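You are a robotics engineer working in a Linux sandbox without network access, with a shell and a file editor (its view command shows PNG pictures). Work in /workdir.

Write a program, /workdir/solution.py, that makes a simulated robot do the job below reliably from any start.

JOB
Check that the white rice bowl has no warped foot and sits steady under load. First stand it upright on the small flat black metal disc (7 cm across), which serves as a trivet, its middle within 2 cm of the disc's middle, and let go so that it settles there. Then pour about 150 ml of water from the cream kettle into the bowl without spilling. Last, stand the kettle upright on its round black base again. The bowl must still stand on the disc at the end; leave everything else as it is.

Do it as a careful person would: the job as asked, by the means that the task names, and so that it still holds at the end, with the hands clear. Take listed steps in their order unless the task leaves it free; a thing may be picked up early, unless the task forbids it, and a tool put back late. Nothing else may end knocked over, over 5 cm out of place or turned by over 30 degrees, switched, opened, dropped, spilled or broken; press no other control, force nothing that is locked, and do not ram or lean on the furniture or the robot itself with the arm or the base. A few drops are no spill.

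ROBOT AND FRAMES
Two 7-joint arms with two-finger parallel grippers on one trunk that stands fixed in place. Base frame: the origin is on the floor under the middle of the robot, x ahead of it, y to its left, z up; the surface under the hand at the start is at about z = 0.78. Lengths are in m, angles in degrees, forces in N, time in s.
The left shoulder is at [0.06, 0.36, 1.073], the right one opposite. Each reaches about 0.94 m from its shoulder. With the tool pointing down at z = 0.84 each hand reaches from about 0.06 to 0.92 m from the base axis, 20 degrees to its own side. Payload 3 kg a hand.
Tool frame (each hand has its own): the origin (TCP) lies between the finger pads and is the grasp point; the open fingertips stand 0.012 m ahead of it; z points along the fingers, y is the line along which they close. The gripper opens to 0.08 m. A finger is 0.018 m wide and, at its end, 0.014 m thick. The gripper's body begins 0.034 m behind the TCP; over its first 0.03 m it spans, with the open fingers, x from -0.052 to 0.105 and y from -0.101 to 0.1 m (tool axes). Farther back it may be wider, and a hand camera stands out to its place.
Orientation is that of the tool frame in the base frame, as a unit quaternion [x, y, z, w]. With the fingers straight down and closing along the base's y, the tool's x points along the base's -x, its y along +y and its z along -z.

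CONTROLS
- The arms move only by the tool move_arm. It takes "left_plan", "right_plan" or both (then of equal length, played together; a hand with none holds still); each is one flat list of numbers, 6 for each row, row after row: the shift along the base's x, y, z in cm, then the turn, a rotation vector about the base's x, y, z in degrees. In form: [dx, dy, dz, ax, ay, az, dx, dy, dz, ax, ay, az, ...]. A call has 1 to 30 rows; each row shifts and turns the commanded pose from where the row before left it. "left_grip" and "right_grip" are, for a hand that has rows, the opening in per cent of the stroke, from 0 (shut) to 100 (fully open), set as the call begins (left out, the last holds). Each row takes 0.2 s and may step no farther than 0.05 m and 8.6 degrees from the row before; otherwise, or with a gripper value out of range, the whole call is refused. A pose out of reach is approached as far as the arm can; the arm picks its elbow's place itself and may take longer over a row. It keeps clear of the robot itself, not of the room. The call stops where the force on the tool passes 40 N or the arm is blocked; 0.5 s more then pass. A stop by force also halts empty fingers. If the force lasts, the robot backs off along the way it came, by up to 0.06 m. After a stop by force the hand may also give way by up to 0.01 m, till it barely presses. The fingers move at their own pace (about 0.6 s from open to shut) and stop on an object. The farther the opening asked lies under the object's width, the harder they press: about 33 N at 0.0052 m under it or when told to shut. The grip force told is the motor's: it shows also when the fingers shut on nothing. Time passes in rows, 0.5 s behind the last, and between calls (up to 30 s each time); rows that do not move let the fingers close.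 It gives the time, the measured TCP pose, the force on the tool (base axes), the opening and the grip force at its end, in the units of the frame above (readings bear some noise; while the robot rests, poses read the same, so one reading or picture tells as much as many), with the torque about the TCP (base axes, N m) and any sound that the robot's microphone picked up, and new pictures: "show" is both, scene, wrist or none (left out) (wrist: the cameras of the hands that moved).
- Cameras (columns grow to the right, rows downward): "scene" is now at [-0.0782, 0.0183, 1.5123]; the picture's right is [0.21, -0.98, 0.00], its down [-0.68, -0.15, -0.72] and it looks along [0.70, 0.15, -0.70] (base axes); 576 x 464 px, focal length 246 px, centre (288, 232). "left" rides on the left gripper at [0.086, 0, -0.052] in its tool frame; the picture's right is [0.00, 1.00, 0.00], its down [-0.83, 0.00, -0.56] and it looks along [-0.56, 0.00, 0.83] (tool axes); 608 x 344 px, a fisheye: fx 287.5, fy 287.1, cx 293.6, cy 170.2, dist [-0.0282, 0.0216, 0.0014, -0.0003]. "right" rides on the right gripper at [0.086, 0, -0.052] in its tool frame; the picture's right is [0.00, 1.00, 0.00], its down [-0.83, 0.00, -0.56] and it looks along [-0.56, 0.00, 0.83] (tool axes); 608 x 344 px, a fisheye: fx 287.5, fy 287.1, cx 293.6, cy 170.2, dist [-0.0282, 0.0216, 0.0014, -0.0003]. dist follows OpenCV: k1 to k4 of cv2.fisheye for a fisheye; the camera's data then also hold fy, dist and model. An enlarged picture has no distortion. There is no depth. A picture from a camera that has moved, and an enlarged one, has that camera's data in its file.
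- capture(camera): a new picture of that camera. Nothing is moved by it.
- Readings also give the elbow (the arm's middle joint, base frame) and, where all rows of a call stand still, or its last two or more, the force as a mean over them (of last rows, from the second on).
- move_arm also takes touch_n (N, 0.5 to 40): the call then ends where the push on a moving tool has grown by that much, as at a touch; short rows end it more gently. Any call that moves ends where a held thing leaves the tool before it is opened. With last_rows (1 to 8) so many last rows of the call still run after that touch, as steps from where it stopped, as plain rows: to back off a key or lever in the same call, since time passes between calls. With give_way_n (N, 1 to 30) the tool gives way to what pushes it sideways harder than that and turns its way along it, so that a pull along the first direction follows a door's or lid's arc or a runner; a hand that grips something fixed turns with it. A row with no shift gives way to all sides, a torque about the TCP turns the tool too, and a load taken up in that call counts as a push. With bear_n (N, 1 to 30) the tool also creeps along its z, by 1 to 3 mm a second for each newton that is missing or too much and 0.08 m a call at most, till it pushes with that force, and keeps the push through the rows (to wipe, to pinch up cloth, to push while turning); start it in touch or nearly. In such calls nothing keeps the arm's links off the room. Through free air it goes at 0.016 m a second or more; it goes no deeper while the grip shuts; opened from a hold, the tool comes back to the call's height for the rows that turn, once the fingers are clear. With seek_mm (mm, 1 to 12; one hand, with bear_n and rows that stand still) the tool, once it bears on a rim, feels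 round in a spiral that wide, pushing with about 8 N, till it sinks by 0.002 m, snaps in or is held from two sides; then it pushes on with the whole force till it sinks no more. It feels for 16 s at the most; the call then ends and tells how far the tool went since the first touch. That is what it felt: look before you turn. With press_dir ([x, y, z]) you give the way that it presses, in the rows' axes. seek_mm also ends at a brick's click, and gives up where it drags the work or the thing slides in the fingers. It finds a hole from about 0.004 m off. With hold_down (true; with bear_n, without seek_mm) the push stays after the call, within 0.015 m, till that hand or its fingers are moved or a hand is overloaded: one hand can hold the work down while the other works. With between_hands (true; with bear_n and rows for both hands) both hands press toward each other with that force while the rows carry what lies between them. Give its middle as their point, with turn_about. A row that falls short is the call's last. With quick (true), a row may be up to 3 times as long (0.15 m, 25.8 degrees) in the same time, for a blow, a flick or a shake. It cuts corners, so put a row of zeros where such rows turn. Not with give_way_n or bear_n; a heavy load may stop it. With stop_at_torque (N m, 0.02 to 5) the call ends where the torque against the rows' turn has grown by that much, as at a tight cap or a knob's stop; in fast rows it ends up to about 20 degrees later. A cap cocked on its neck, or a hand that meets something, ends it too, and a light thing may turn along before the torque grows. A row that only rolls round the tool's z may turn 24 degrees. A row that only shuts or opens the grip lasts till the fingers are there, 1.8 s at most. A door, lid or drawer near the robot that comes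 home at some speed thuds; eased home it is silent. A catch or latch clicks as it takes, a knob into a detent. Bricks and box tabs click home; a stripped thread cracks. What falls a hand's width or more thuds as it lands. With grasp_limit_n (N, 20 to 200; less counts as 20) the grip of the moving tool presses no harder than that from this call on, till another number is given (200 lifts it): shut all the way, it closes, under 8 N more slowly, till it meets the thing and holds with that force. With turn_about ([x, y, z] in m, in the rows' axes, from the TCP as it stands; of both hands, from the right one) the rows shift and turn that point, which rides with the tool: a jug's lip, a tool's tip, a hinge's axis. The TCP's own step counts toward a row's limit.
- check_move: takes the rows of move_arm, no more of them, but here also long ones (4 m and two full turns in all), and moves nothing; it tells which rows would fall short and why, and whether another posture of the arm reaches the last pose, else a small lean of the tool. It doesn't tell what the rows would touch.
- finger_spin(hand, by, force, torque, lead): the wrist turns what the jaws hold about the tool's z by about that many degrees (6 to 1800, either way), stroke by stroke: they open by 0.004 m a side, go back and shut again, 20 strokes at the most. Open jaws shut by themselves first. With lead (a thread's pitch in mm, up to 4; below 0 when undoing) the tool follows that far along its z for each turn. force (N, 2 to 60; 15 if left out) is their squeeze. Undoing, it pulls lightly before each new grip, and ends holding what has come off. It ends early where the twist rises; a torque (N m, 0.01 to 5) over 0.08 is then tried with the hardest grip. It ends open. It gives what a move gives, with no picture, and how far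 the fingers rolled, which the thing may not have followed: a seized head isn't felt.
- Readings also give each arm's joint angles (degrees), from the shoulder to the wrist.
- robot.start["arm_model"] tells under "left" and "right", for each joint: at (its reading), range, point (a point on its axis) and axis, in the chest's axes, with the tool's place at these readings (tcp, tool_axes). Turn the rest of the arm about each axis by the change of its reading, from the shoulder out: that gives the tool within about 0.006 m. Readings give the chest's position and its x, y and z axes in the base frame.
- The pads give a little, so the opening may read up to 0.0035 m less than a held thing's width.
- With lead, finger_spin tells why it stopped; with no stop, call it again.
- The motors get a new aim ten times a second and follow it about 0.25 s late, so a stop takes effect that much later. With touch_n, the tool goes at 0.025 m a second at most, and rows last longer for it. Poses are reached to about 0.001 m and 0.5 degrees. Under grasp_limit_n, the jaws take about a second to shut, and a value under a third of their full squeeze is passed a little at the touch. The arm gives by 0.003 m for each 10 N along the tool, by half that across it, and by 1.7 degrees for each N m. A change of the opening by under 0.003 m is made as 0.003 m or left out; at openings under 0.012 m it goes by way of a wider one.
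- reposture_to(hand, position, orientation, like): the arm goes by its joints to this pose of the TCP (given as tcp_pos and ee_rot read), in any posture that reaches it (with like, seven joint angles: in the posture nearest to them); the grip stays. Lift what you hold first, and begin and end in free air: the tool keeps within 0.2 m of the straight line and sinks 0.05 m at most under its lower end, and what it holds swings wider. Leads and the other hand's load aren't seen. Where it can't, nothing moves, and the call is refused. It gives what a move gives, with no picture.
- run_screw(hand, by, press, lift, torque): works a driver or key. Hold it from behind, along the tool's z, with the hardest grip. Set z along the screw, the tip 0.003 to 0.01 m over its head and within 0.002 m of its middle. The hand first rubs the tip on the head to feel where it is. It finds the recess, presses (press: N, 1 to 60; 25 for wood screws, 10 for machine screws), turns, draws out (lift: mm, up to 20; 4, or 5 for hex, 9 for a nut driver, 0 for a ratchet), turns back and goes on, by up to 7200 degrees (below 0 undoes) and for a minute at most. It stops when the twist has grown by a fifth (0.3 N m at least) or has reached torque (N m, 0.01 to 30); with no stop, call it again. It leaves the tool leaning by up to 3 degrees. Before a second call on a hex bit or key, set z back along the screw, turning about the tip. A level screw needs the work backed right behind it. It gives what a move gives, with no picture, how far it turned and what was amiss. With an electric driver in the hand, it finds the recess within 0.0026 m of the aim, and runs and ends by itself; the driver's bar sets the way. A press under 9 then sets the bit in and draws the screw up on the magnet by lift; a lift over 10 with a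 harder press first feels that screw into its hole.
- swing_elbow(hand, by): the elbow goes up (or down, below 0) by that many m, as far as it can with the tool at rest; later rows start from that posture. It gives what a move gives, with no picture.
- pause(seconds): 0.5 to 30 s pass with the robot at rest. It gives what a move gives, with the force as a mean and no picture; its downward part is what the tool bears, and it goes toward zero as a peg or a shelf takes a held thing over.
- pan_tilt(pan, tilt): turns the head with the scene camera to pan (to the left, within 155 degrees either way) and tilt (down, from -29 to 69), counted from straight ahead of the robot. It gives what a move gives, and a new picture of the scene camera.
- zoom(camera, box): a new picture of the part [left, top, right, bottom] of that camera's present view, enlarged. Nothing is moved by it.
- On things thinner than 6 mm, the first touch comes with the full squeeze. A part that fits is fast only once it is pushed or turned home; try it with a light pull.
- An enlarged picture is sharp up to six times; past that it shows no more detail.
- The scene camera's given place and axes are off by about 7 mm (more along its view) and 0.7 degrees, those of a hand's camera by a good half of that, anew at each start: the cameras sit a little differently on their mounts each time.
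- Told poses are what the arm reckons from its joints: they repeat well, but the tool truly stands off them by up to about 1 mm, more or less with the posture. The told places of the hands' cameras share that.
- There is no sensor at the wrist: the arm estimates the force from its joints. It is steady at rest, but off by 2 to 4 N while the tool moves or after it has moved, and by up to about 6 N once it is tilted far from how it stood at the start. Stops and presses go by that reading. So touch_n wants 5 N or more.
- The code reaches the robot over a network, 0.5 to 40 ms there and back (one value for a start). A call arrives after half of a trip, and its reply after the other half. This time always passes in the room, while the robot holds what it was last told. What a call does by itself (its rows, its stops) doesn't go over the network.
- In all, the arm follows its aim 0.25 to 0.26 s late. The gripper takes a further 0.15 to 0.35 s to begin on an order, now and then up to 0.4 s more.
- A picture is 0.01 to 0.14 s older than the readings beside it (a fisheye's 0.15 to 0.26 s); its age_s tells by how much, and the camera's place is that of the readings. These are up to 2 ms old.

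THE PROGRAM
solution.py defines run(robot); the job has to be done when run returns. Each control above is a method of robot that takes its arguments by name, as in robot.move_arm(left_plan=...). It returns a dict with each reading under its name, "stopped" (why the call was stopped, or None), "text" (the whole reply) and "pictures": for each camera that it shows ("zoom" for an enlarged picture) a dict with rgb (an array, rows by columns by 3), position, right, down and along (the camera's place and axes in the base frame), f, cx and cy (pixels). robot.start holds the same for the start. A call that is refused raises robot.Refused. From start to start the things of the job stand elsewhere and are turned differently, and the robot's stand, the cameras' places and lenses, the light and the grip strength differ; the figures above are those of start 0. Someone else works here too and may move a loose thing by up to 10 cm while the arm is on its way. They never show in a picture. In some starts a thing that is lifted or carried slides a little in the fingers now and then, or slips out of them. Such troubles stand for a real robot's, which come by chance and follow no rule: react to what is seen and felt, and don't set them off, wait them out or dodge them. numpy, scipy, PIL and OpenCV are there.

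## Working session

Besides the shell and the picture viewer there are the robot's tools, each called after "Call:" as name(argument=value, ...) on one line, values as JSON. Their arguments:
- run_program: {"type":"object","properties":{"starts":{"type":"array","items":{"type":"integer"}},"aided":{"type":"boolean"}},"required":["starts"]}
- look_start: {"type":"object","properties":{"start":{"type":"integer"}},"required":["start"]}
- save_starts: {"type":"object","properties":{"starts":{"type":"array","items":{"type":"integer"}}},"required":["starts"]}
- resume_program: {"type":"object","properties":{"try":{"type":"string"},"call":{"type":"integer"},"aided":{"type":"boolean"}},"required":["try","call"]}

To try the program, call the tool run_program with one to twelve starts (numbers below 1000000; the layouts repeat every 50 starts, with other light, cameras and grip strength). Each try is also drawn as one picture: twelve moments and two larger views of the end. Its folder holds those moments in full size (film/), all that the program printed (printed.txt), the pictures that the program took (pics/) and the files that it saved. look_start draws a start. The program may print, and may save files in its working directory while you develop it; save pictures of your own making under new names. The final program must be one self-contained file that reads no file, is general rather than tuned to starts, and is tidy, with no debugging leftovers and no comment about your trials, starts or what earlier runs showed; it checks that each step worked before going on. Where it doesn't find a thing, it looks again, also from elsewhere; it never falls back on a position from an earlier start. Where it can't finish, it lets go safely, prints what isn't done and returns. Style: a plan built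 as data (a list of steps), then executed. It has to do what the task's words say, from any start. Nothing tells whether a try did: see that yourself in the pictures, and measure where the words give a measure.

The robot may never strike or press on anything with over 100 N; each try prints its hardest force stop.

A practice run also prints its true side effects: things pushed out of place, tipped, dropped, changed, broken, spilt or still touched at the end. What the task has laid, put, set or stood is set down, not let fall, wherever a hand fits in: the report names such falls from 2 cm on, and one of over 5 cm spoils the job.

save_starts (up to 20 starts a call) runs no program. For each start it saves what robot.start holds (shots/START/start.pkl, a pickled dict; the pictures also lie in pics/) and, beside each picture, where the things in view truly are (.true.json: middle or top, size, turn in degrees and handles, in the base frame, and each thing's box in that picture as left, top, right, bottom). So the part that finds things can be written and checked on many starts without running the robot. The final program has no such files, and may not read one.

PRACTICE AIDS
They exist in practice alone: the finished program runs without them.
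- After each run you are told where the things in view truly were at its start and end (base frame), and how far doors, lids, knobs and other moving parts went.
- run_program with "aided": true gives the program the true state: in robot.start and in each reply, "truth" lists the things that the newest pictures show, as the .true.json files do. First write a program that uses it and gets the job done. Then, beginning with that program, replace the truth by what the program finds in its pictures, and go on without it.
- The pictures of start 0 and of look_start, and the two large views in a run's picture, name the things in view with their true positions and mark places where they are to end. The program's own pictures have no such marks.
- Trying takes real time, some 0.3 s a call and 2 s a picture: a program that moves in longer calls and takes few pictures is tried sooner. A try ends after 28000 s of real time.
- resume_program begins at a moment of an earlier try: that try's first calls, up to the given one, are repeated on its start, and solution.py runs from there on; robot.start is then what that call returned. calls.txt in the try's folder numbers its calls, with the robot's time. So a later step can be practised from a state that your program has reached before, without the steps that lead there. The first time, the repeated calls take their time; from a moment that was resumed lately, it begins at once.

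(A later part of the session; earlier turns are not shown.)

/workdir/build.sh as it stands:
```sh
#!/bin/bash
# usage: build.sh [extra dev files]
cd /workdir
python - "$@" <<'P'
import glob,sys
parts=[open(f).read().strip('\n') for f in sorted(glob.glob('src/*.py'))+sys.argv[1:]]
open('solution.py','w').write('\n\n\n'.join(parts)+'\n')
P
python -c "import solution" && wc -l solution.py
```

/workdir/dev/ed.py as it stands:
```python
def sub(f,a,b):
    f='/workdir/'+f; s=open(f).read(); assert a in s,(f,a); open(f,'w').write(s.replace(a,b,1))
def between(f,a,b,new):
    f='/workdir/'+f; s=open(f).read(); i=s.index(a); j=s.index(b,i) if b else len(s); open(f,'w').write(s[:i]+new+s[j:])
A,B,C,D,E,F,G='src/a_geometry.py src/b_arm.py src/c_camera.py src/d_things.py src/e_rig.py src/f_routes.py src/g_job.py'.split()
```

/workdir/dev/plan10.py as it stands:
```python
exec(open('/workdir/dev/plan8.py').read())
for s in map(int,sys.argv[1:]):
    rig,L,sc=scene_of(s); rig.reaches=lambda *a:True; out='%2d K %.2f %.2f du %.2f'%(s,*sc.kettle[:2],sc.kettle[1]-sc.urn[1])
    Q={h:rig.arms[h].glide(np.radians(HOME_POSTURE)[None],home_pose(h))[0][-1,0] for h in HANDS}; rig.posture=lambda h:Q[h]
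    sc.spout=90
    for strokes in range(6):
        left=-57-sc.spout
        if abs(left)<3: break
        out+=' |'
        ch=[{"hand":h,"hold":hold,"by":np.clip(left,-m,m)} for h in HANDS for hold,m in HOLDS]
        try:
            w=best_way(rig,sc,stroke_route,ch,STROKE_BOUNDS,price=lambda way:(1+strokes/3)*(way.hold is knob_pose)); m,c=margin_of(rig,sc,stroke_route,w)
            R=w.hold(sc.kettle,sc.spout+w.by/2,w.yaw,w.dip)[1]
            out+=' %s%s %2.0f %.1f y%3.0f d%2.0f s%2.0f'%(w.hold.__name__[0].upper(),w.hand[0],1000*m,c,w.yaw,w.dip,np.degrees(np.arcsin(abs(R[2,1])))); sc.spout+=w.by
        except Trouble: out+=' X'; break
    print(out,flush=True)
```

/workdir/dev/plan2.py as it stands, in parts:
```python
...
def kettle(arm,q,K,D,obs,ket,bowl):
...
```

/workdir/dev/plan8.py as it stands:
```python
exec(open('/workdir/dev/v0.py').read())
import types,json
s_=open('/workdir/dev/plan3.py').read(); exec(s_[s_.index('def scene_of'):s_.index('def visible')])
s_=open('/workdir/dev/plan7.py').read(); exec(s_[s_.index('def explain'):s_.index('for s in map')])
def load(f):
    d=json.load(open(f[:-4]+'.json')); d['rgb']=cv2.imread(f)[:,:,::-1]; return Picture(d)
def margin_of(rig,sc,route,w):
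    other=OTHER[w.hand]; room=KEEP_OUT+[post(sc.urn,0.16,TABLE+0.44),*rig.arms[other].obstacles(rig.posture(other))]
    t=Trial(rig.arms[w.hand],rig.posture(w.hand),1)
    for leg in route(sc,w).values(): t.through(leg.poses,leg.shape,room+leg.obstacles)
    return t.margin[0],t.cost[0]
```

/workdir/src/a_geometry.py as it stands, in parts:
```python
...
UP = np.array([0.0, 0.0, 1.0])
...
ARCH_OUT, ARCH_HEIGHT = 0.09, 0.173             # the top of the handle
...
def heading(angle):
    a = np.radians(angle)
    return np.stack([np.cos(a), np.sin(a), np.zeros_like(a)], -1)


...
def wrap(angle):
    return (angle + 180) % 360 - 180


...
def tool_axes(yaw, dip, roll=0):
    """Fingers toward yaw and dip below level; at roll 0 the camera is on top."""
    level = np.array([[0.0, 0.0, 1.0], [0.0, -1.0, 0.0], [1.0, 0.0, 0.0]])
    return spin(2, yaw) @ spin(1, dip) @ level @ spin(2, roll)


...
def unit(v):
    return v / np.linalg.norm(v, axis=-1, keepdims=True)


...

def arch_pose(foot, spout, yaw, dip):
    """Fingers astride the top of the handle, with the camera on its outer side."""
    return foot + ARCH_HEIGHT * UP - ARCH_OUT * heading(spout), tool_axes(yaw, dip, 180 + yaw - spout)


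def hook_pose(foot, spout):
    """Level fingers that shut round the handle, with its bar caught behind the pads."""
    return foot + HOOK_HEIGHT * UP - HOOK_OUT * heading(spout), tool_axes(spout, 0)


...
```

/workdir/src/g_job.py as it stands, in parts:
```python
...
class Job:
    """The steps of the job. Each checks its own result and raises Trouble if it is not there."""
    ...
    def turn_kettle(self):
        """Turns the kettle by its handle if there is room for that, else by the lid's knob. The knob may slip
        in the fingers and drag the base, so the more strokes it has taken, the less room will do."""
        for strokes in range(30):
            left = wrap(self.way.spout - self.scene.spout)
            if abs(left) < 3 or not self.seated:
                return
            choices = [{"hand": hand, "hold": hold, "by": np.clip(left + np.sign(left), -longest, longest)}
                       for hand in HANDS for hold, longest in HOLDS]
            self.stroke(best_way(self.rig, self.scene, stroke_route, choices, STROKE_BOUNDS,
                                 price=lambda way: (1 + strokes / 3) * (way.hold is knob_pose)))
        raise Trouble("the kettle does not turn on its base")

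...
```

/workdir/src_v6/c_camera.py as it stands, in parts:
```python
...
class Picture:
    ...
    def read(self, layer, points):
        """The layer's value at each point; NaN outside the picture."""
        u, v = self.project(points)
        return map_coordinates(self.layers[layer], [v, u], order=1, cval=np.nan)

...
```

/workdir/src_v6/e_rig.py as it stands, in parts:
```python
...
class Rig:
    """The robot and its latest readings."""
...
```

View /tmp/m.png

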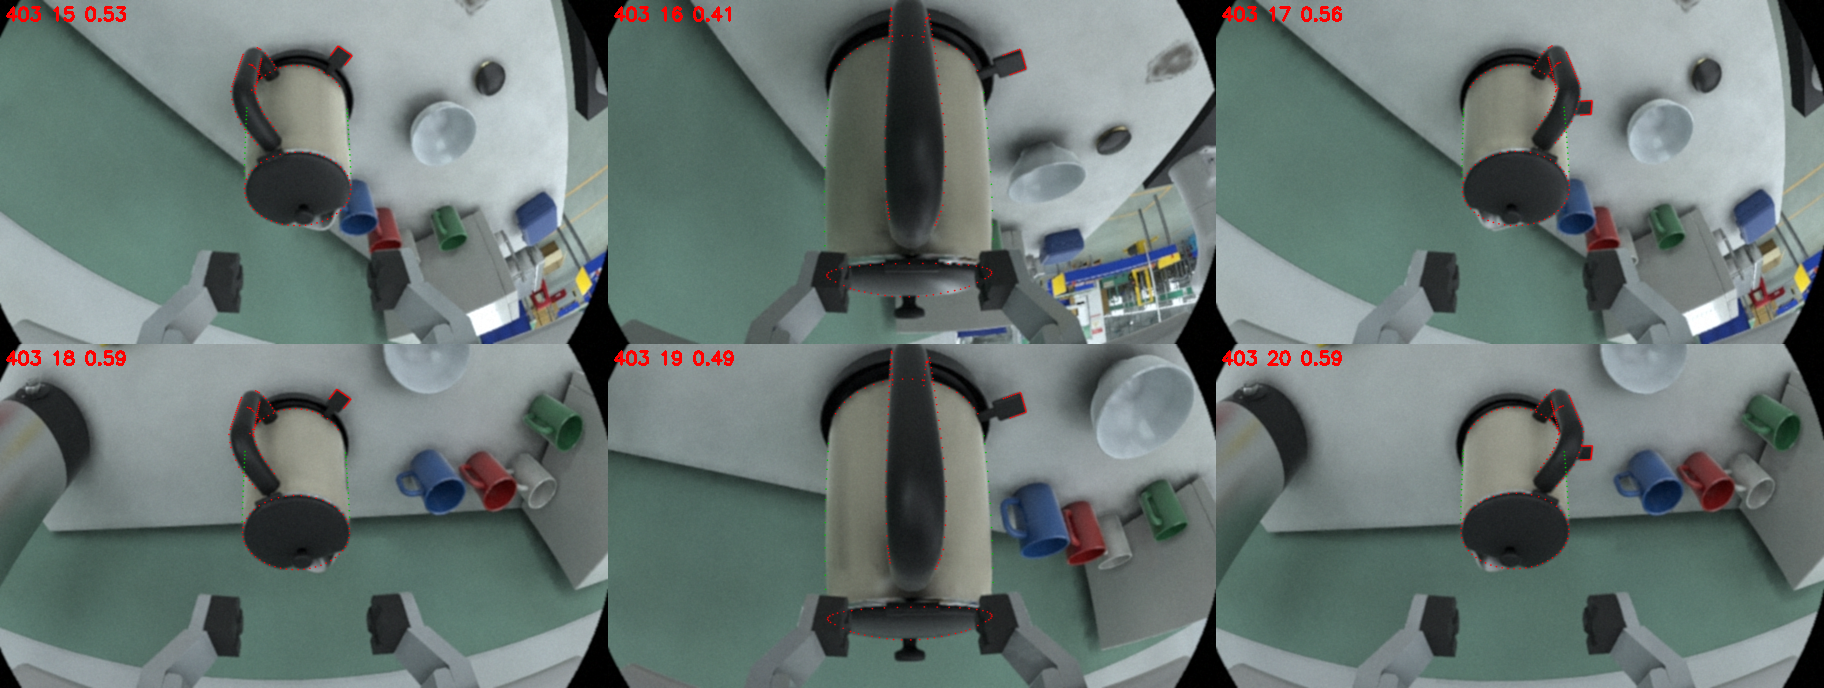

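```bash
cd /workdir; export OMP_NUM_THREADS=1; cat > dev/x18.py <<'E'
STOP_AT='plan_again'
ATTEMPTS=2
_st=Job.stroke
def stroke(self,way):
    s0,k0=self.scene.spout,self.scene.kettle.copy()
    _st(self,way)
    b=SPY.T.get('kettle base')
    print(way.hold.__name__,way.hand[0],'y%.0f d%.0f by %.0f'%(way.yaw,way.dip,way.by),'got %.0f'%wrap(self.scene.spout-s0),'base',b and (b['centre'][:2],b['yaw']),*GR[-2:])
Job.stroke=stroke
GR=[]
_g=Rig.grip
def grip(self,hand,percent,**o):
    if percent: GR.append(np.round(self.readings[hand+'_ft_force']).astype(int))
    r=_g(self,hand,percent,**o)
    if percent==0: GR.append((r,round(self.readings[hand+'_gripper_force']),np.round(self.readings[hand+'_ft_force']).astype(int).tolist()))
    return r
Rig.grip=grip
E
./build.sh dev/x18.py dev/shim.py
```

```text
1431 solution.py
```

Call:
run_program(starts=[403,4,9,18,11,32], aided=true)

```text
start 403: the program ran to its end; ended at 148 s after 75 calls; force stops 0; side effects: none; picture: runs/066_start403/film.png
truly, at the start (base frame, m): rice bowl middle [0.621, 0.127, 0.812], turned 157.0 degrees; burner cap middle [0.481, 0.113, 0.788], turned -179.0 degrees; kettle middle [0.79, -0.097, 0.894], turned -90.0 degrees; kettle lid middle [0.791, -0.069, 0.995], turned to -0.0 degrees (shut 0.0, open 82.0); microwave power dial middle [0.59, 0.547, 0.974], turned to 180.0 degrees (shut 0.0, open 180.0); urn lid middle [0.691, -0.56, 1.187], turned -90.0 degrees; sponge middle [0.53, -0.3, 0.795]; urn tap lever middle [0.535, -0.56, 0.953], turned to 0.0 degrees (shut 0.0, open 60.0); kettle switch middle [0.693, -0.121, 0.818], turned to -0.0 degrees (shut 0.0, open 14.0); microwave timer dial middle [0.59, 0.547, 0.877], turned to -0.0 degrees (shut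 0.0, open 300.0); urn heat dial middle [0.582, -0.5, 0.831], turned to 180.0 degrees (shut 180.0, open 0.0)
truly, at the end (base frame, m): rice bowl middle [0.487, 0.11, 0.828], turned 145.0 degrees; burner cap middle [0.481, 0.113, 0.788], turned -179.0 degrees; kettle middle [0.779, -0.04, 0.894], turned 121.0 degrees; urn lid middle [0.691, -0.56, 1.187], turned -90.0 degrees; urn tap lever middle [0.535, -0.56, 0.953], turned to 0.0 degrees (shut 0.0, open 60.0); microwave power dial middle [0.59, 0.547, 0.974], turned to 180.0 degrees (shut 0.0, open 180.0)
truly, parts that move: kettle lid turns from 0 (shut) to 82 (open) degrees: -0 at the start, -0 to -0 on the way, -0 at the end; microwave power dial turns from 0 (shut) to 180 (open) degrees: 180 at the start, 180 to 180 on the way, 180 at the end; urn tap lever turns from 0 (shut) to 60 (open) degrees: 0 at the start, 0 to 0 on the way, 0 at the end; kettle switch turns from 0 (shut) to 14 (open) degrees: -0 at the start, -0 to -0 on the way, 0 at the end; microwave timer dial turns from 0 (shut) to 300 (open) degrees: -0 at the start, -0 to -0 on the way, -0 at the end; urn heat dial turns from 180 (shut) to 0 (open) degrees: 180 at the start, 180 to 180 on the way, 180 at the end
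arch_pose r y46 d58 by -75 got -73 base ([0.79, -0.066], -90.0) (0.0241, 20, [-3, 0, 2]) [-2 -1 -9]
arch_pose l y-21 d58 by -75 got -76 base ([0.79, -0.066], -90.0) (0.0238, 20, [-2, 1, 1]) [ 0  3 -5]
end t 147.3 calls 75

start 4: the program ran to its end; ended at 209 s after 108 calls; force stops 0; side effects: none; picture: runs/066_start4/film.png
truly, at the start (base frame, m): rice bowl middle [0.555, 0.112, 0.812], turned 132.0 degrees; burner cap middle [0.379, -0.144, 0.788], turned -19.0 degrees; kettle middle [0.79, -0.369, 0.894], turned -90.0 degrees; kettle lid middle [0.791, -0.341, 0.995], turned to -0.0 degrees (shut 0.0, open 82.0); urn lid middle [0.691, -0.61, 1.187], turned -90.0 degrees; urn tap lever middle [0.535, -0.61, 0.953], turned to 0.0 degrees (shut 0.0, open 60.0); sponge middle [0.53, -0.35, 0.795]; kettle switch middle [0.693, -0.393, 0.818], turned to -0.0 degrees (shut 0.0, open 14.0); mug middle [0.713, 0.146, 0.828], turned -80.0 degrees; urn heat dial middle [0.582, -0.55, 0.831], turned to 180.0 degrees (shut 180.0, open 0.0); urn middle [0.665, -0.61, 0.975], turned -90.0 degrees; kettle base middle [0.79, -0.338, 0.791], turned -90.0 degrees; mug middle [0.849, 0.145, 0.828], turned -92.0 degrees; mug middle [0.846, 0.021, 0.828], turned -103.0 degrees; microwave power dial middle [0.59, 0.497, 0.974], turned to 180.0 degrees (shut 0.0, open 180.0); mug middle [0.851, -0.105, 0.828], turned -86.0 degrees
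truly, at the end (base frame, m): rice bowl middle [0.382, -0.15, 0.828], turned 63.0 degrees; burner cap middle [0.379, -0.144, 0.788], turned -19.0 degrees; kettle middle [0.774, -0.317, 0.894], turned 125.0 degrees; urn lid middle [0.691, -0.61, 1.187], turned -90.0 degrees; urn tap lever middle [0.535, -0.61, 0.953], turned to 0.0 degrees (shut 0.0, open 60.0); microwave power dial middle [0.59, 0.497, 0.974], turned to 180.0 degrees (shut 0.0, open 180.0)
truly, parts that move: kettle lid turns from 0 (shut) to 82 (open) degrees: -0 at the start, -0 to 2.2 on the way, -0 at the end; urn tap lever turns from 0 (shut) to 60 (open) degrees: 0 at the start, 0 to 0 on the way, 0 at the end; kettle switch turns from 0 (shut) to 14 (open) degrees: -0 at the start, -0 to -0 on the way, 0 at the end; urn heat dial turns from 180 (shut) to 0 (open) degrees: 180 at the start, 180 to 180 on the way, 180 at the end; microwave power dial turns from 0 (shut) to 180 (open) degrees: 180 at the start, 180 to 180 on the way, 180 at the end; microwave timer dial turns from 0 (shut) to 300 (open) degrees: -0 at the start, -0 to -0 on the way, -0 at the end; tea table right drawer slides from 0 (shut) to 320 (open) mm: 0 at the start, 0 to 0 on the way, 0 at the end
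knob_pose r y-53 d75 by -38 got -34 base ([0.79, -0.338], -90.0) (0.0228, 31, [2, 2, 3]) [1 0 3]
knob_pose r y-57 d78 by -38 got -37 base ([0.79, -0.338], -90.0) (0.0228, 31, [1, 0, 0]) [-1  0  1]
arch_pose r y-71 d58 by -75 got -79 base ([0.79, -0.338], -90.0) (0.0244, 31, [1, 1, 5]) [ 0 -2 -6]
arch_pose r y-59 d59 by 4 got 6 base ([0.79, -0.338], -90.0) (0.0239, 32, [1, 2, 4]) [ 3  1 -4]
end t 208.4 calls 108

start 9: the program ran to its end; ended at 179 s after 95 calls; force stops 0; side effects: none; picture: runs/066_start9/film.png
truly, at the start (base frame, m): rice bowl middle [0.775, 0.202, 0.812], turned 99.0 degrees; burner cap middle [0.363, 0.291, 0.788], turned 91.0 degrees; kettle middle [0.88, -0.123, 0.894], turned -90.0 degrees; sponge middle [0.53, -0.25, 0.795]; kettle lid middle [0.881, -0.095, 0.995], turned to -0.0 degrees (shut 0.0, open 82.0); microwave power dial middle [0.59, 0.597, 0.974], turned to 180.0 degrees (shut 0.0, open 180.0); kettle switch middle [0.783, -0.147, 0.818], turned to -0.0 degrees (shut 0.0, open 14.0); microwave timer dial middle [0.59, 0.597, 0.877], turned to -0.0 degrees (shut 0.0, open 300.0); urn lid middle [0.691, -0.51, 1.187], turned -90.0 degrees; urn tap lever middle [0.535, -0.51, 0.953], turned to 0.0 degrees (shut 0.0, open 60.0)
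truly, at the end (base frame, m): rice bowl middle [0.371, 0.294, 0.828], turned 146.0 degrees; burner cap middle [0.363, 0.291, 0.788], turned 90.0 degrees; kettle middle [0.85, -0.097, 0.894], turned -177.0 degrees; urn lid middle [0.691, -0.51, 1.187], turned -90.0 degrees; urn tap lever middle [0.535, -0.51, 0.953], turned to 0.0 degrees (shut 0.0, open 60.0); microwave power dial middle [0.59, 0.597, 0.974], turned to 180.0 degrees (shut 0.0, open 180.0)
truly, parts that move: kettle lid turns from 0 (shut) to 82 (open) degrees: -0 at the start, -0 to -0 on the way, -0 at the end; microwave power dial turns from 0 (shut) to 180 (open) degrees: 180 at the start, 180 to 180 on the way, 180 at the end; kettle switch turns from 0 (shut) to 14 (open) degrees: -0 at the start, -0 to -0 on the way, 0 at the end; microwave timer dial turns from 0 (shut) to 300 (open) degrees: -0 at the start, -0 to -0 on the way, -0 at the end; urn tap lever turns from 0 (shut) to 60 (open) degrees: 0 at the start, 0 to 0 on the way, 0 at the end; urn heat dial turns from 180 (shut) to 0 (open) degrees: 180 at the start, 180 to 180 on the way, 180 at the end
MOVED rice bowl [0.775, 0.202, 0.812] [0.784, 0.141, 0.812] call 14 t 21.1 [0.1  0.93]
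Could not pick up the bowl: the bowl is not where it should be.
arch_pose r y2 d58 by -75 got -83 base ([0.88, -0.092], -90.0) (0.0246, 32, [4, -1, 3]) [ 2 -2 -8]
arch_pose r y6 d58 by -8 got -7 base ([0.88, -0.092], -90.0) (0.024, 32, [2, -1, 0]) [ 2  0 -7]
end t 178.5 calls 95

start 18: the program ran to its end; ended at 202 s after 108 calls; force stops 0; side effects: none; picture: runs/066_start18/film.png
truly, at the start (base frame, m): rice bowl middle [0.643, 0.044, 0.812], turned 35.0 degrees; burner cap middle [0.402, -0.124, 0.788], turned 101.0 degrees; kettle middle [0.84, -0.295, 0.894], turned -90.0 degrees; urn tap lever middle [0.585, -0.56, 0.953], turned to 0.0 degrees (shut 0.0, open 60.0); urn lid middle [0.741, -0.56, 1.187], turned -90.0 degrees; sponge middle [0.58, -0.3, 0.795]; kettle lid middle [0.841, -0.267, 0.995], turned to -0.0 degrees (shut 0.0, open 82.0); urn heat dial middle [0.632, -0.5, 0.831], turned to 180.0 degrees (shut 180.0, open 0.0); kettle switch middle [0.743, -0.319, 0.818], turned to -0.0 degrees (shut 0.0, open 14.0); mug middle [0.763, 0.22, 0.828], turned -80.0 degrees
truly, at the end (base frame, m): rice bowl middle [0.408, -0.126, 0.828], turned -8.0 degrees; burner cap middle [0.402, -0.124, 0.788], turned 101.0 degrees; kettle middle [0.819, -0.245, 0.894], turned 127.0 degrees; urn tap lever middle [0.585, -0.56, 0.953], turned to 0.0 degrees (shut 0.0, open 60.0); urn lid middle [0.741, -0.56, 1.187], turned -90.0 degrees; microwave power dial middle [0.64, 0.547, 0.974], turned to 180.0 degrees (shut 0.0, open 180.0)
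truly, parts that move: urn tap lever turns from 0 (shut) to 60 (open) degrees: 0 at the start, 0 to 0 on the way, 0 at the end; kettle lid turns from 0 (shut) to 82 (open) degrees: -0 at the start, -0 to 1.4 on the way, -0 at the end; urn heat dial turns from 180 (shut) to 0 (open) degrees: 180 at the start, 180 to 180 on the way, 180 at the end; kettle switch turns from 0 (shut) to 14 (open) degrees: -0 at the start, -0 to -0 on the way, 0 at the end; microwave power dial turns from 0 (shut) to 180 (open) degrees: 180 at the start, 180 to 180 on the way, 180 at the end
knob_pose r y-14 d77 by -38 got -38 base ([0.84, -0.264], -90.0) (0.0226, 43, [1, 0, -1]) [-1 -1 -4]
knob_pose r y-16 d75 by -38 got -38 base ([0.84, -0.264], -90.0) (0.0229, 43, [2, 1, 0]) [ 0 -1 -3]
arch_pose r y-49 d58 by -69 got -71 base ([0.84, -0.266], -91.0) (0.0249, 43, [2, -1, -1]) [ 0  0 -7]
arch_pose r y-49 d58 by 4 got 2 base ([0.84, -0.266], -91.0) (0.0241, 43, [2, -1, -2]) [ 1 -3 -9]
end t 201.4 calls 108

start 11: the program ran to its end; ended at 173 s after 89 calls; force stops 0; side effects: none; picture: runs/066_start11/film.png
truly, at the start (base frame, m): rice bowl middle [0.664, 0.042, 0.812], turned 53.0 degrees; burner cap middle [0.342, 0.037, 0.788], turned 136.0 degrees; kettle middle [0.79, -0.193, 0.894], turned -90.0 degrees; kettle lid middle [0.791, -0.165, 0.995], turned to -0.0 degrees (shut 0.0, open 82.0); urn lid middle [0.691, -0.51, 1.187], turned -90.0 degrees; urn tap lever middle [0.535, -0.51, 0.953], turned to 0.0 degrees (shut 0.0, open 60.0); sponge middle [0.53, -0.25, 0.795]; kettle switch middle [0.693, -0.217, 0.818], turned to -0.0 degrees (shut 0.0, open 14.0); urn heat dial middle [0.582, -0.45, 0.831], turned to 180.0 degrees (shut 180.0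, open 0.0); mug middle [0.713, 0.322, 0.828], turned -80.0 degrees; urn middle [0.665, -0.51, 0.975], turned -90.0 degrees; kettle base middle [0.79, -0.162, 0.791], turned -90.0 degrees; mug middle [0.846, 0.197, 0.828], turned -103.0 degrees; microwave power dial middle [0.59, 0.597, 0.974], turned to 180.0 degrees (shut 0.0, open 180.0)
truly, at the end (base frame, m): rice bowl middle [0.349, 0.043, 0.828], turned 119.0 degrees; burner cap middle [0.342, 0.037, 0.788], turned 136.0 degrees; kettle middle [0.771, -0.137, 0.894], turned 126.0 degrees; urn lid middle [0.691, -0.51, 1.187], turned -90.0 degrees; urn tap lever middle [0.535, -0.51, 0.953], turned to 0.0 degrees (shut 0.0, open 60.0); microwave power dial middle [0.59, 0.597, 0.974], turned to 180.0 degrees (shut 0.0, open 180.0)
truly, parts that move: kettle lid turns from 0 (shut) to 82 (open) degrees: -0 at the start, -0 to 2.6 on the way, -0 at the end; urn tap lever turns from 0 (shut) to 60 (open) degrees: 0 at the start, 0 to 0 on the way, 0 at the end; kettle switch turns from 0 (shut) to 14 (open) degrees: -0 at the start, -0 to -0 on the way, 0 at the end; urn heat dial turns from 180 (shut) to 0 (open) degrees: 180 at the start, 180 to 180 on the way, 180 at the end; microwave power dial turns from 0 (shut) to 180 (open) degrees: 180 at the start, 180 to 180 on the way, 180 at the end
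knob_pose r y-1 d80 by -38 got -39 base ([0.79, -0.162], -90.0) (0.0227, 37, [-1, -1, 0]) [-2 -3  0]
arch_pose r y-42 d58 by -75 got -80 base ([0.79, -0.162], -90.0) (0.0243, 37, [-4, 1, 4]) [-1 -4  2]
arch_pose r y-41 d58 by -26 got -27 base ([0.79, -0.162], -90.0) (0.0239, 37, [-3, -1, 1]) [-1 -3 -5]
end t 172.6 calls 89

start 32: the program ran to its end; ended at 150 s after 75 calls; force stops 0; side effects: none; picture: runs/066_start32/film.png
truly, at the start (base frame, m): rice bowl middle [0.552, 0.025, 0.812], turned -123.0 degrees; burner cap middle [0.352, 0.311, 0.788], turned 147.0 degrees; kettle middle [0.695, -0.223, 0.894], turned -90.0 degrees; kettle lid middle [0.696, -0.195, 0.995], turned to -0.0 degrees (shut 0.0, open 82.0); mug middle [0.618, 0.292, 0.828], turned -80.0 degrees; microwave power dial middle [0.59, 0.497, 0.974], turned to 180.0 degrees (shut 0.0, open 180.0); kettle switch middle [0.598, -0.247, 0.818], turned to -0.0 degrees (shut 0.0, open 14.0); sponge middle [0.53, -0.35, 0.795]; microwave timer dial middle [0.59, 0.497, 0.877], turned to -0.0 degrees (shut 0.0, open 300.0); mug middle [0.751, 0.167, 0.828], turned -103.0 degrees; mug middle [0.754, 0.291, 0.828], turned -92.0 degrees; kettle base middle [0.695, -0.192, 0.791], turned -90.0 degrees; mug middle [0.756, 0.041, 0.828], turned -86.0 degrees
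truly, at the end (base frame, m): rice bowl middle [0.353, 0.314, 0.828], turned -49.0 degrees; burner cap middle [0.352, 0.311, 0.788], turned 147.0 degrees; kettle middle [0.668, -0.183, 0.894], turned 162.0 degrees; urn lid middle [0.691, -0.61, 1.187], turned -90.0 degrees; urn tap lever middle [0.535, -0.61, 0.953], turned to 0.0 degrees (shut 0.0, open 60.0); microwave power dial middle [0.59, 0.497, 0.974], turned to 180.0 degrees (shut 0.0, open 180.0)
truly, parts that move: kettle lid turns from 0 (shut) to 82 (open) degrees: -0 at the start, -0 to -0 on the way, -0 at the end; microwave power dial turns from 0 (shut) to 180 (open) degrees: 180 at the start, 180 to 180 on the way, 180 at the end; kettle switch turns from 0 (shut) to 14 (open) degrees: -0 at the start, -0 to -0 on the way, 0 at the end; microwave timer dial turns from 0 (shut) to 300 (open) degrees: -0 at the start, -0 to -0 on the way, -0 at the end; urn tap lever turns from 0 (shut) to 60 (open) degrees: 0 at the start, 0 to 0 on the way, 0 at the end; lunch box lid turns from 0 (shut) to 105 (open) degrees: -0 at the start, -0 to -0 on the way, -0 at the end; tea table left drawer slides from 0 (shut) to 320 (open) mm: -0 at the start, -0 to -0 on the way, -0 at the end; urn heat dial turns from 180 (shut) to 0 (open) degrees: 180 at the start, 180 to 180 on the way, 180 at the end
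arch_pose r y45 d71 by -75 got -73 base ([0.695, -0.192], -90.0) (0.024, 22, [0, -2, 4]) [ 0 -1 -6]
arch_pose l y-11 d58 by -34 got -33 base ([0.695, -0.192], -90.0) (0.0243, 22, [2, 0, -1]) [ 3  0 -7]
end t 149.2 calls 75
```

```bash
cd /workdir; export OMP_NUM_THREADS=1; python - <<'E'
exec(open('dev/ed.py').read())
between(A,'def arch_pose','def hook_pose','''def arch_pose(foot, spout, yaw, dip):
    """Fingers squarely astride the top of the handle, with the camera on its outer side."""
    along = tool_axes(yaw, dip)[..., 2]
    across = unit(np.cross(heading(spout), along))
    return foot + ARCH_HEIGHT * UP - ARCH_OUT * heading(spout), np.stack([np.cross(across, along), across, along], -1)


''')
sub(G,'np.clip(left + np.sign(left), -longest, longest)','np.clip(left, -longest, longest)')
E
python dev/plan10.py 9 4 13 16; sed -i 's/^STOP_AT.*/STOP_AT="plan_again"/' dev/x18.py; ./build.sh dev/x18.py dev/shim.py
```

```text
 9 K 0.88 -0.09 du 0.42 | Ar 12 1.7 y -1 d62 s23 | Ar 27 0.4 y 11 d58 s18
 4 K 0.79 -0.34 du 0.27 | Kr 47 0.0 y-58 d74 s 0 | Kr 46 0.0 y-61 d78 s 0 | Ar 11 1.1 y-72 d58 s25
13 K 0.84 -0.29 du 0.27 | Kr 32 0.2 y-42 d62 s 0 | Kr 29 0.4 y-40 d65 s 0 | Kr 24 0.7 y-41 d67 s 0 | Ar 37 0.1 y-40 d58 s 1
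16 K 0.88 -0.14 du 0.42 | Ar 27 0.7 y  2 d58 s26 | Ar 36 0.2 y  1 d58 s13
1433 solution.py
```

Call:
run_program(starts=[16,11], aided=true)

```text
start 16: the program ran to its end; ended at 145 s after 74 calls; force stops 0; side effects: none; picture: runs/067_start16/film.png
truly, at the start (base frame, m): rice bowl middle [0.606, 0.137, 0.812], turned -32.0 degrees; burner cap middle [0.436, 0.174, 0.788], turned 123.0 degrees; kettle middle [0.879, -0.173, 0.894], turned -90.0 degrees; sponge middle [0.58, -0.3, 0.795]; kettle lid middle [0.88, -0.145, 0.995], turned to -0.0 degrees (shut 0.0, open 82.0); kettle switch middle [0.782, -0.197, 0.818], turned to -0.0 degrees (shut 0.0, open 14.0); microwave power dial middle [0.64, 0.547, 0.974], turned to 180.0 degrees (shut 0.0, open 180.0); urn tap lever middle [0.585, -0.56, 0.953], turned to 0.0 degrees (shut 0.0, open 60.0); urn heat dial middle [0.632, -0.5, 0.831], turned to 180.0 degrees (shut 180.0, open 0.0); urn lid middle [0.741, -0.56, 1.187], turned -90.0 degrees; microwave timer dial middle [0.64, 0.547, 0.877], turned to -0.0 degrees (shut 0.0, open 300.0)
truly, at the end (base frame, m): rice bowl middle [0.438, 0.178, 0.828], turned -61.0 degrees; burner cap middle [0.436, 0.174, 0.788], turned 123.0 degrees; kettle middle [0.855, -0.114, 0.894], turned 134.0 degrees; urn tap lever middle [0.585, -0.56, 0.953], turned to 0.0 degrees (shut 0.0, open 60.0); urn lid middle [0.741, -0.56, 1.187], turned -90.0 degrees; microwave power dial middle [0.64, 0.547, 0.974], turned to 180.0 degrees (shut 0.0, open 180.0)
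truly, parts that move: kettle lid turns from 0 (shut) to 82 (open) degrees: -0 at the start, -0 to -0 on the way, -0 at the end; kettle switch turns from 0 (shut) to 14 (open) degrees: -0 at the start, -0 to -0 on the way, 0 at the end; microwave power dial turns from 0 (shut) to 180 (open) degrees: 180 at the start, 180 to 180 on the way, 180 at the end; urn tap lever turns from 0 (shut) to 60 (open) degrees: 0 at the start, 0 to 0 on the way, 0 at the end; urn heat dial turns from 180 (shut) to 0 (open) degrees: 180 at the start, 180 to 180 on the way, 180 at the end; microwave timer dial turns from 0 (shut) to 300 (open) degrees: -0 at the start, -0 to -0 on the way, -0 at the end
arch_pose r y2 d58 by -75 got -79 base ([0.879, -0.142], -90.0) (0.0241, 22, [-1, 0, 3]) [-1  0 -1]
arch_pose r y-8 d58 by -62 got -59 base ([0.879, -0.142], -90.0) (0.0238, 21, [0, -1, 0]) [-2  1 -4]
end t 144.6 calls 74

start 11: the program ran to its end; ended at 199 s after 104 calls; force stops 0; side effects: none; picture: runs/067_start11/film.png
truly, at the start (base frame, m): rice bowl middle [0.664, 0.042, 0.812], turned 53.0 degrees; burner cap middle [0.342, 0.037, 0.788], turned 136.0 degrees; kettle middle [0.79, -0.193, 0.894], turned -90.0 degrees; kettle lid middle [0.791, -0.165, 0.995], turned to -0.0 degrees (shut 0.0, open 82.0); urn lid middle [0.691, -0.51, 1.187], turned -90.0 degrees; urn tap lever middle [0.535, -0.51, 0.953], turned to 0.0 degrees (shut 0.0, open 60.0); sponge middle [0.53, -0.25, 0.795]; kettle switch middle [0.693, -0.217, 0.818], turned to -0.0 degrees (shut 0.0, open 14.0); urn heat dial middle [0.582, -0.45, 0.831], turned to 180.0 degrees (shut 180.0, open 0.0); mug middle [0.713, 0.322, 0.828], turned -80.0 degrees; urn middle [0.665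, -0.51, 0.975], turned -90.0 degrees; kettle base middle [0.79, -0.162, 0.791], turned -90.0 degrees; mug middle [0.846, 0.197, 0.828], turned -103.0 degrees; microwave power dial middle [0.59, 0.597, 0.974], turned to 180.0 degrees (shut 0.0, open 180.0)
truly, at the end (base frame, m): rice bowl middle [0.349, 0.043, 0.828], turned 124.0 degrees; burner cap middle [0.342, 0.037, 0.788], turned 136.0 degrees; kettle middle [0.772, -0.13, 0.894], turned 126.0 degrees; urn lid middle [0.691, -0.51, 1.187], turned -90.0 degrees; urn tap lever middle [0.535, -0.51, 0.953], turned to 0.0 degrees (shut 0.0, open 60.0); microwave power dial middle [0.59, 0.597, 0.974], turned to 180.0 degrees (shut 0.0, open 180.0)
truly, parts that move: kettle lid turns from 0 (shut) to 82 (open) degrees: -0 at the start, -0 to 2.3 on the way, -0 at the end; urn tap lever turns from 0 (shut) to 60 (open) degrees: 0 at the start, 0 to 0 on the way, 0 at the end; kettle switch turns from 0 (shut) to 14 (open) degrees: -0 at the start, -0 to -0 on the way, 0 at the end; urn heat dial turns from 180 (shut) to 0 (open) degrees: 180 at the start, 180 to 180 on the way, 180 at the end; microwave power dial turns from 0 (shut) to 180 (open) degrees: 180 at the start, 180 to 180 on the way, 180 at the end
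MOVED rice bowl [0.664, 0.042, 0.812] [0.695, 0.093, 0.812] call 14 t 21.5 [0.14 0.86]
Could not pick up the bowl: the bowl is not where it should be.
knob_pose r y0 d79 by -38 got -39 base ([0.79, -0.162], -90.0) (0.0227, 36, [-1, -3, 1]) [-1  0 -1]
arch_pose r y-45 d58 by -75 got -76 base ([0.789, -0.161], -91.0) (0.024, 37, [-1, -2, 3]) [-2 -7  2]
arch_pose r y-42 d58 by -31 got -29 base ([0.789, -0.161], -91.0) (0.0239, 37, [-3, -3, -1]) [-2 -2 -7]
end t 198.7 calls 104
```

```bash
cd /workdir; export OMP_NUM_THREADS=1; ./build.sh; python dev/unused.py; awk 'length>120' src/*.py; rm -rf src_v7; cp -r src src_v7; md5sum solution.py
```

```text
1350 solution.py
unused {'_', '__init__'}
undefined set()
always {'job'}
9fc7a09d36ebbf22890be42b63c07582  solution.py
```

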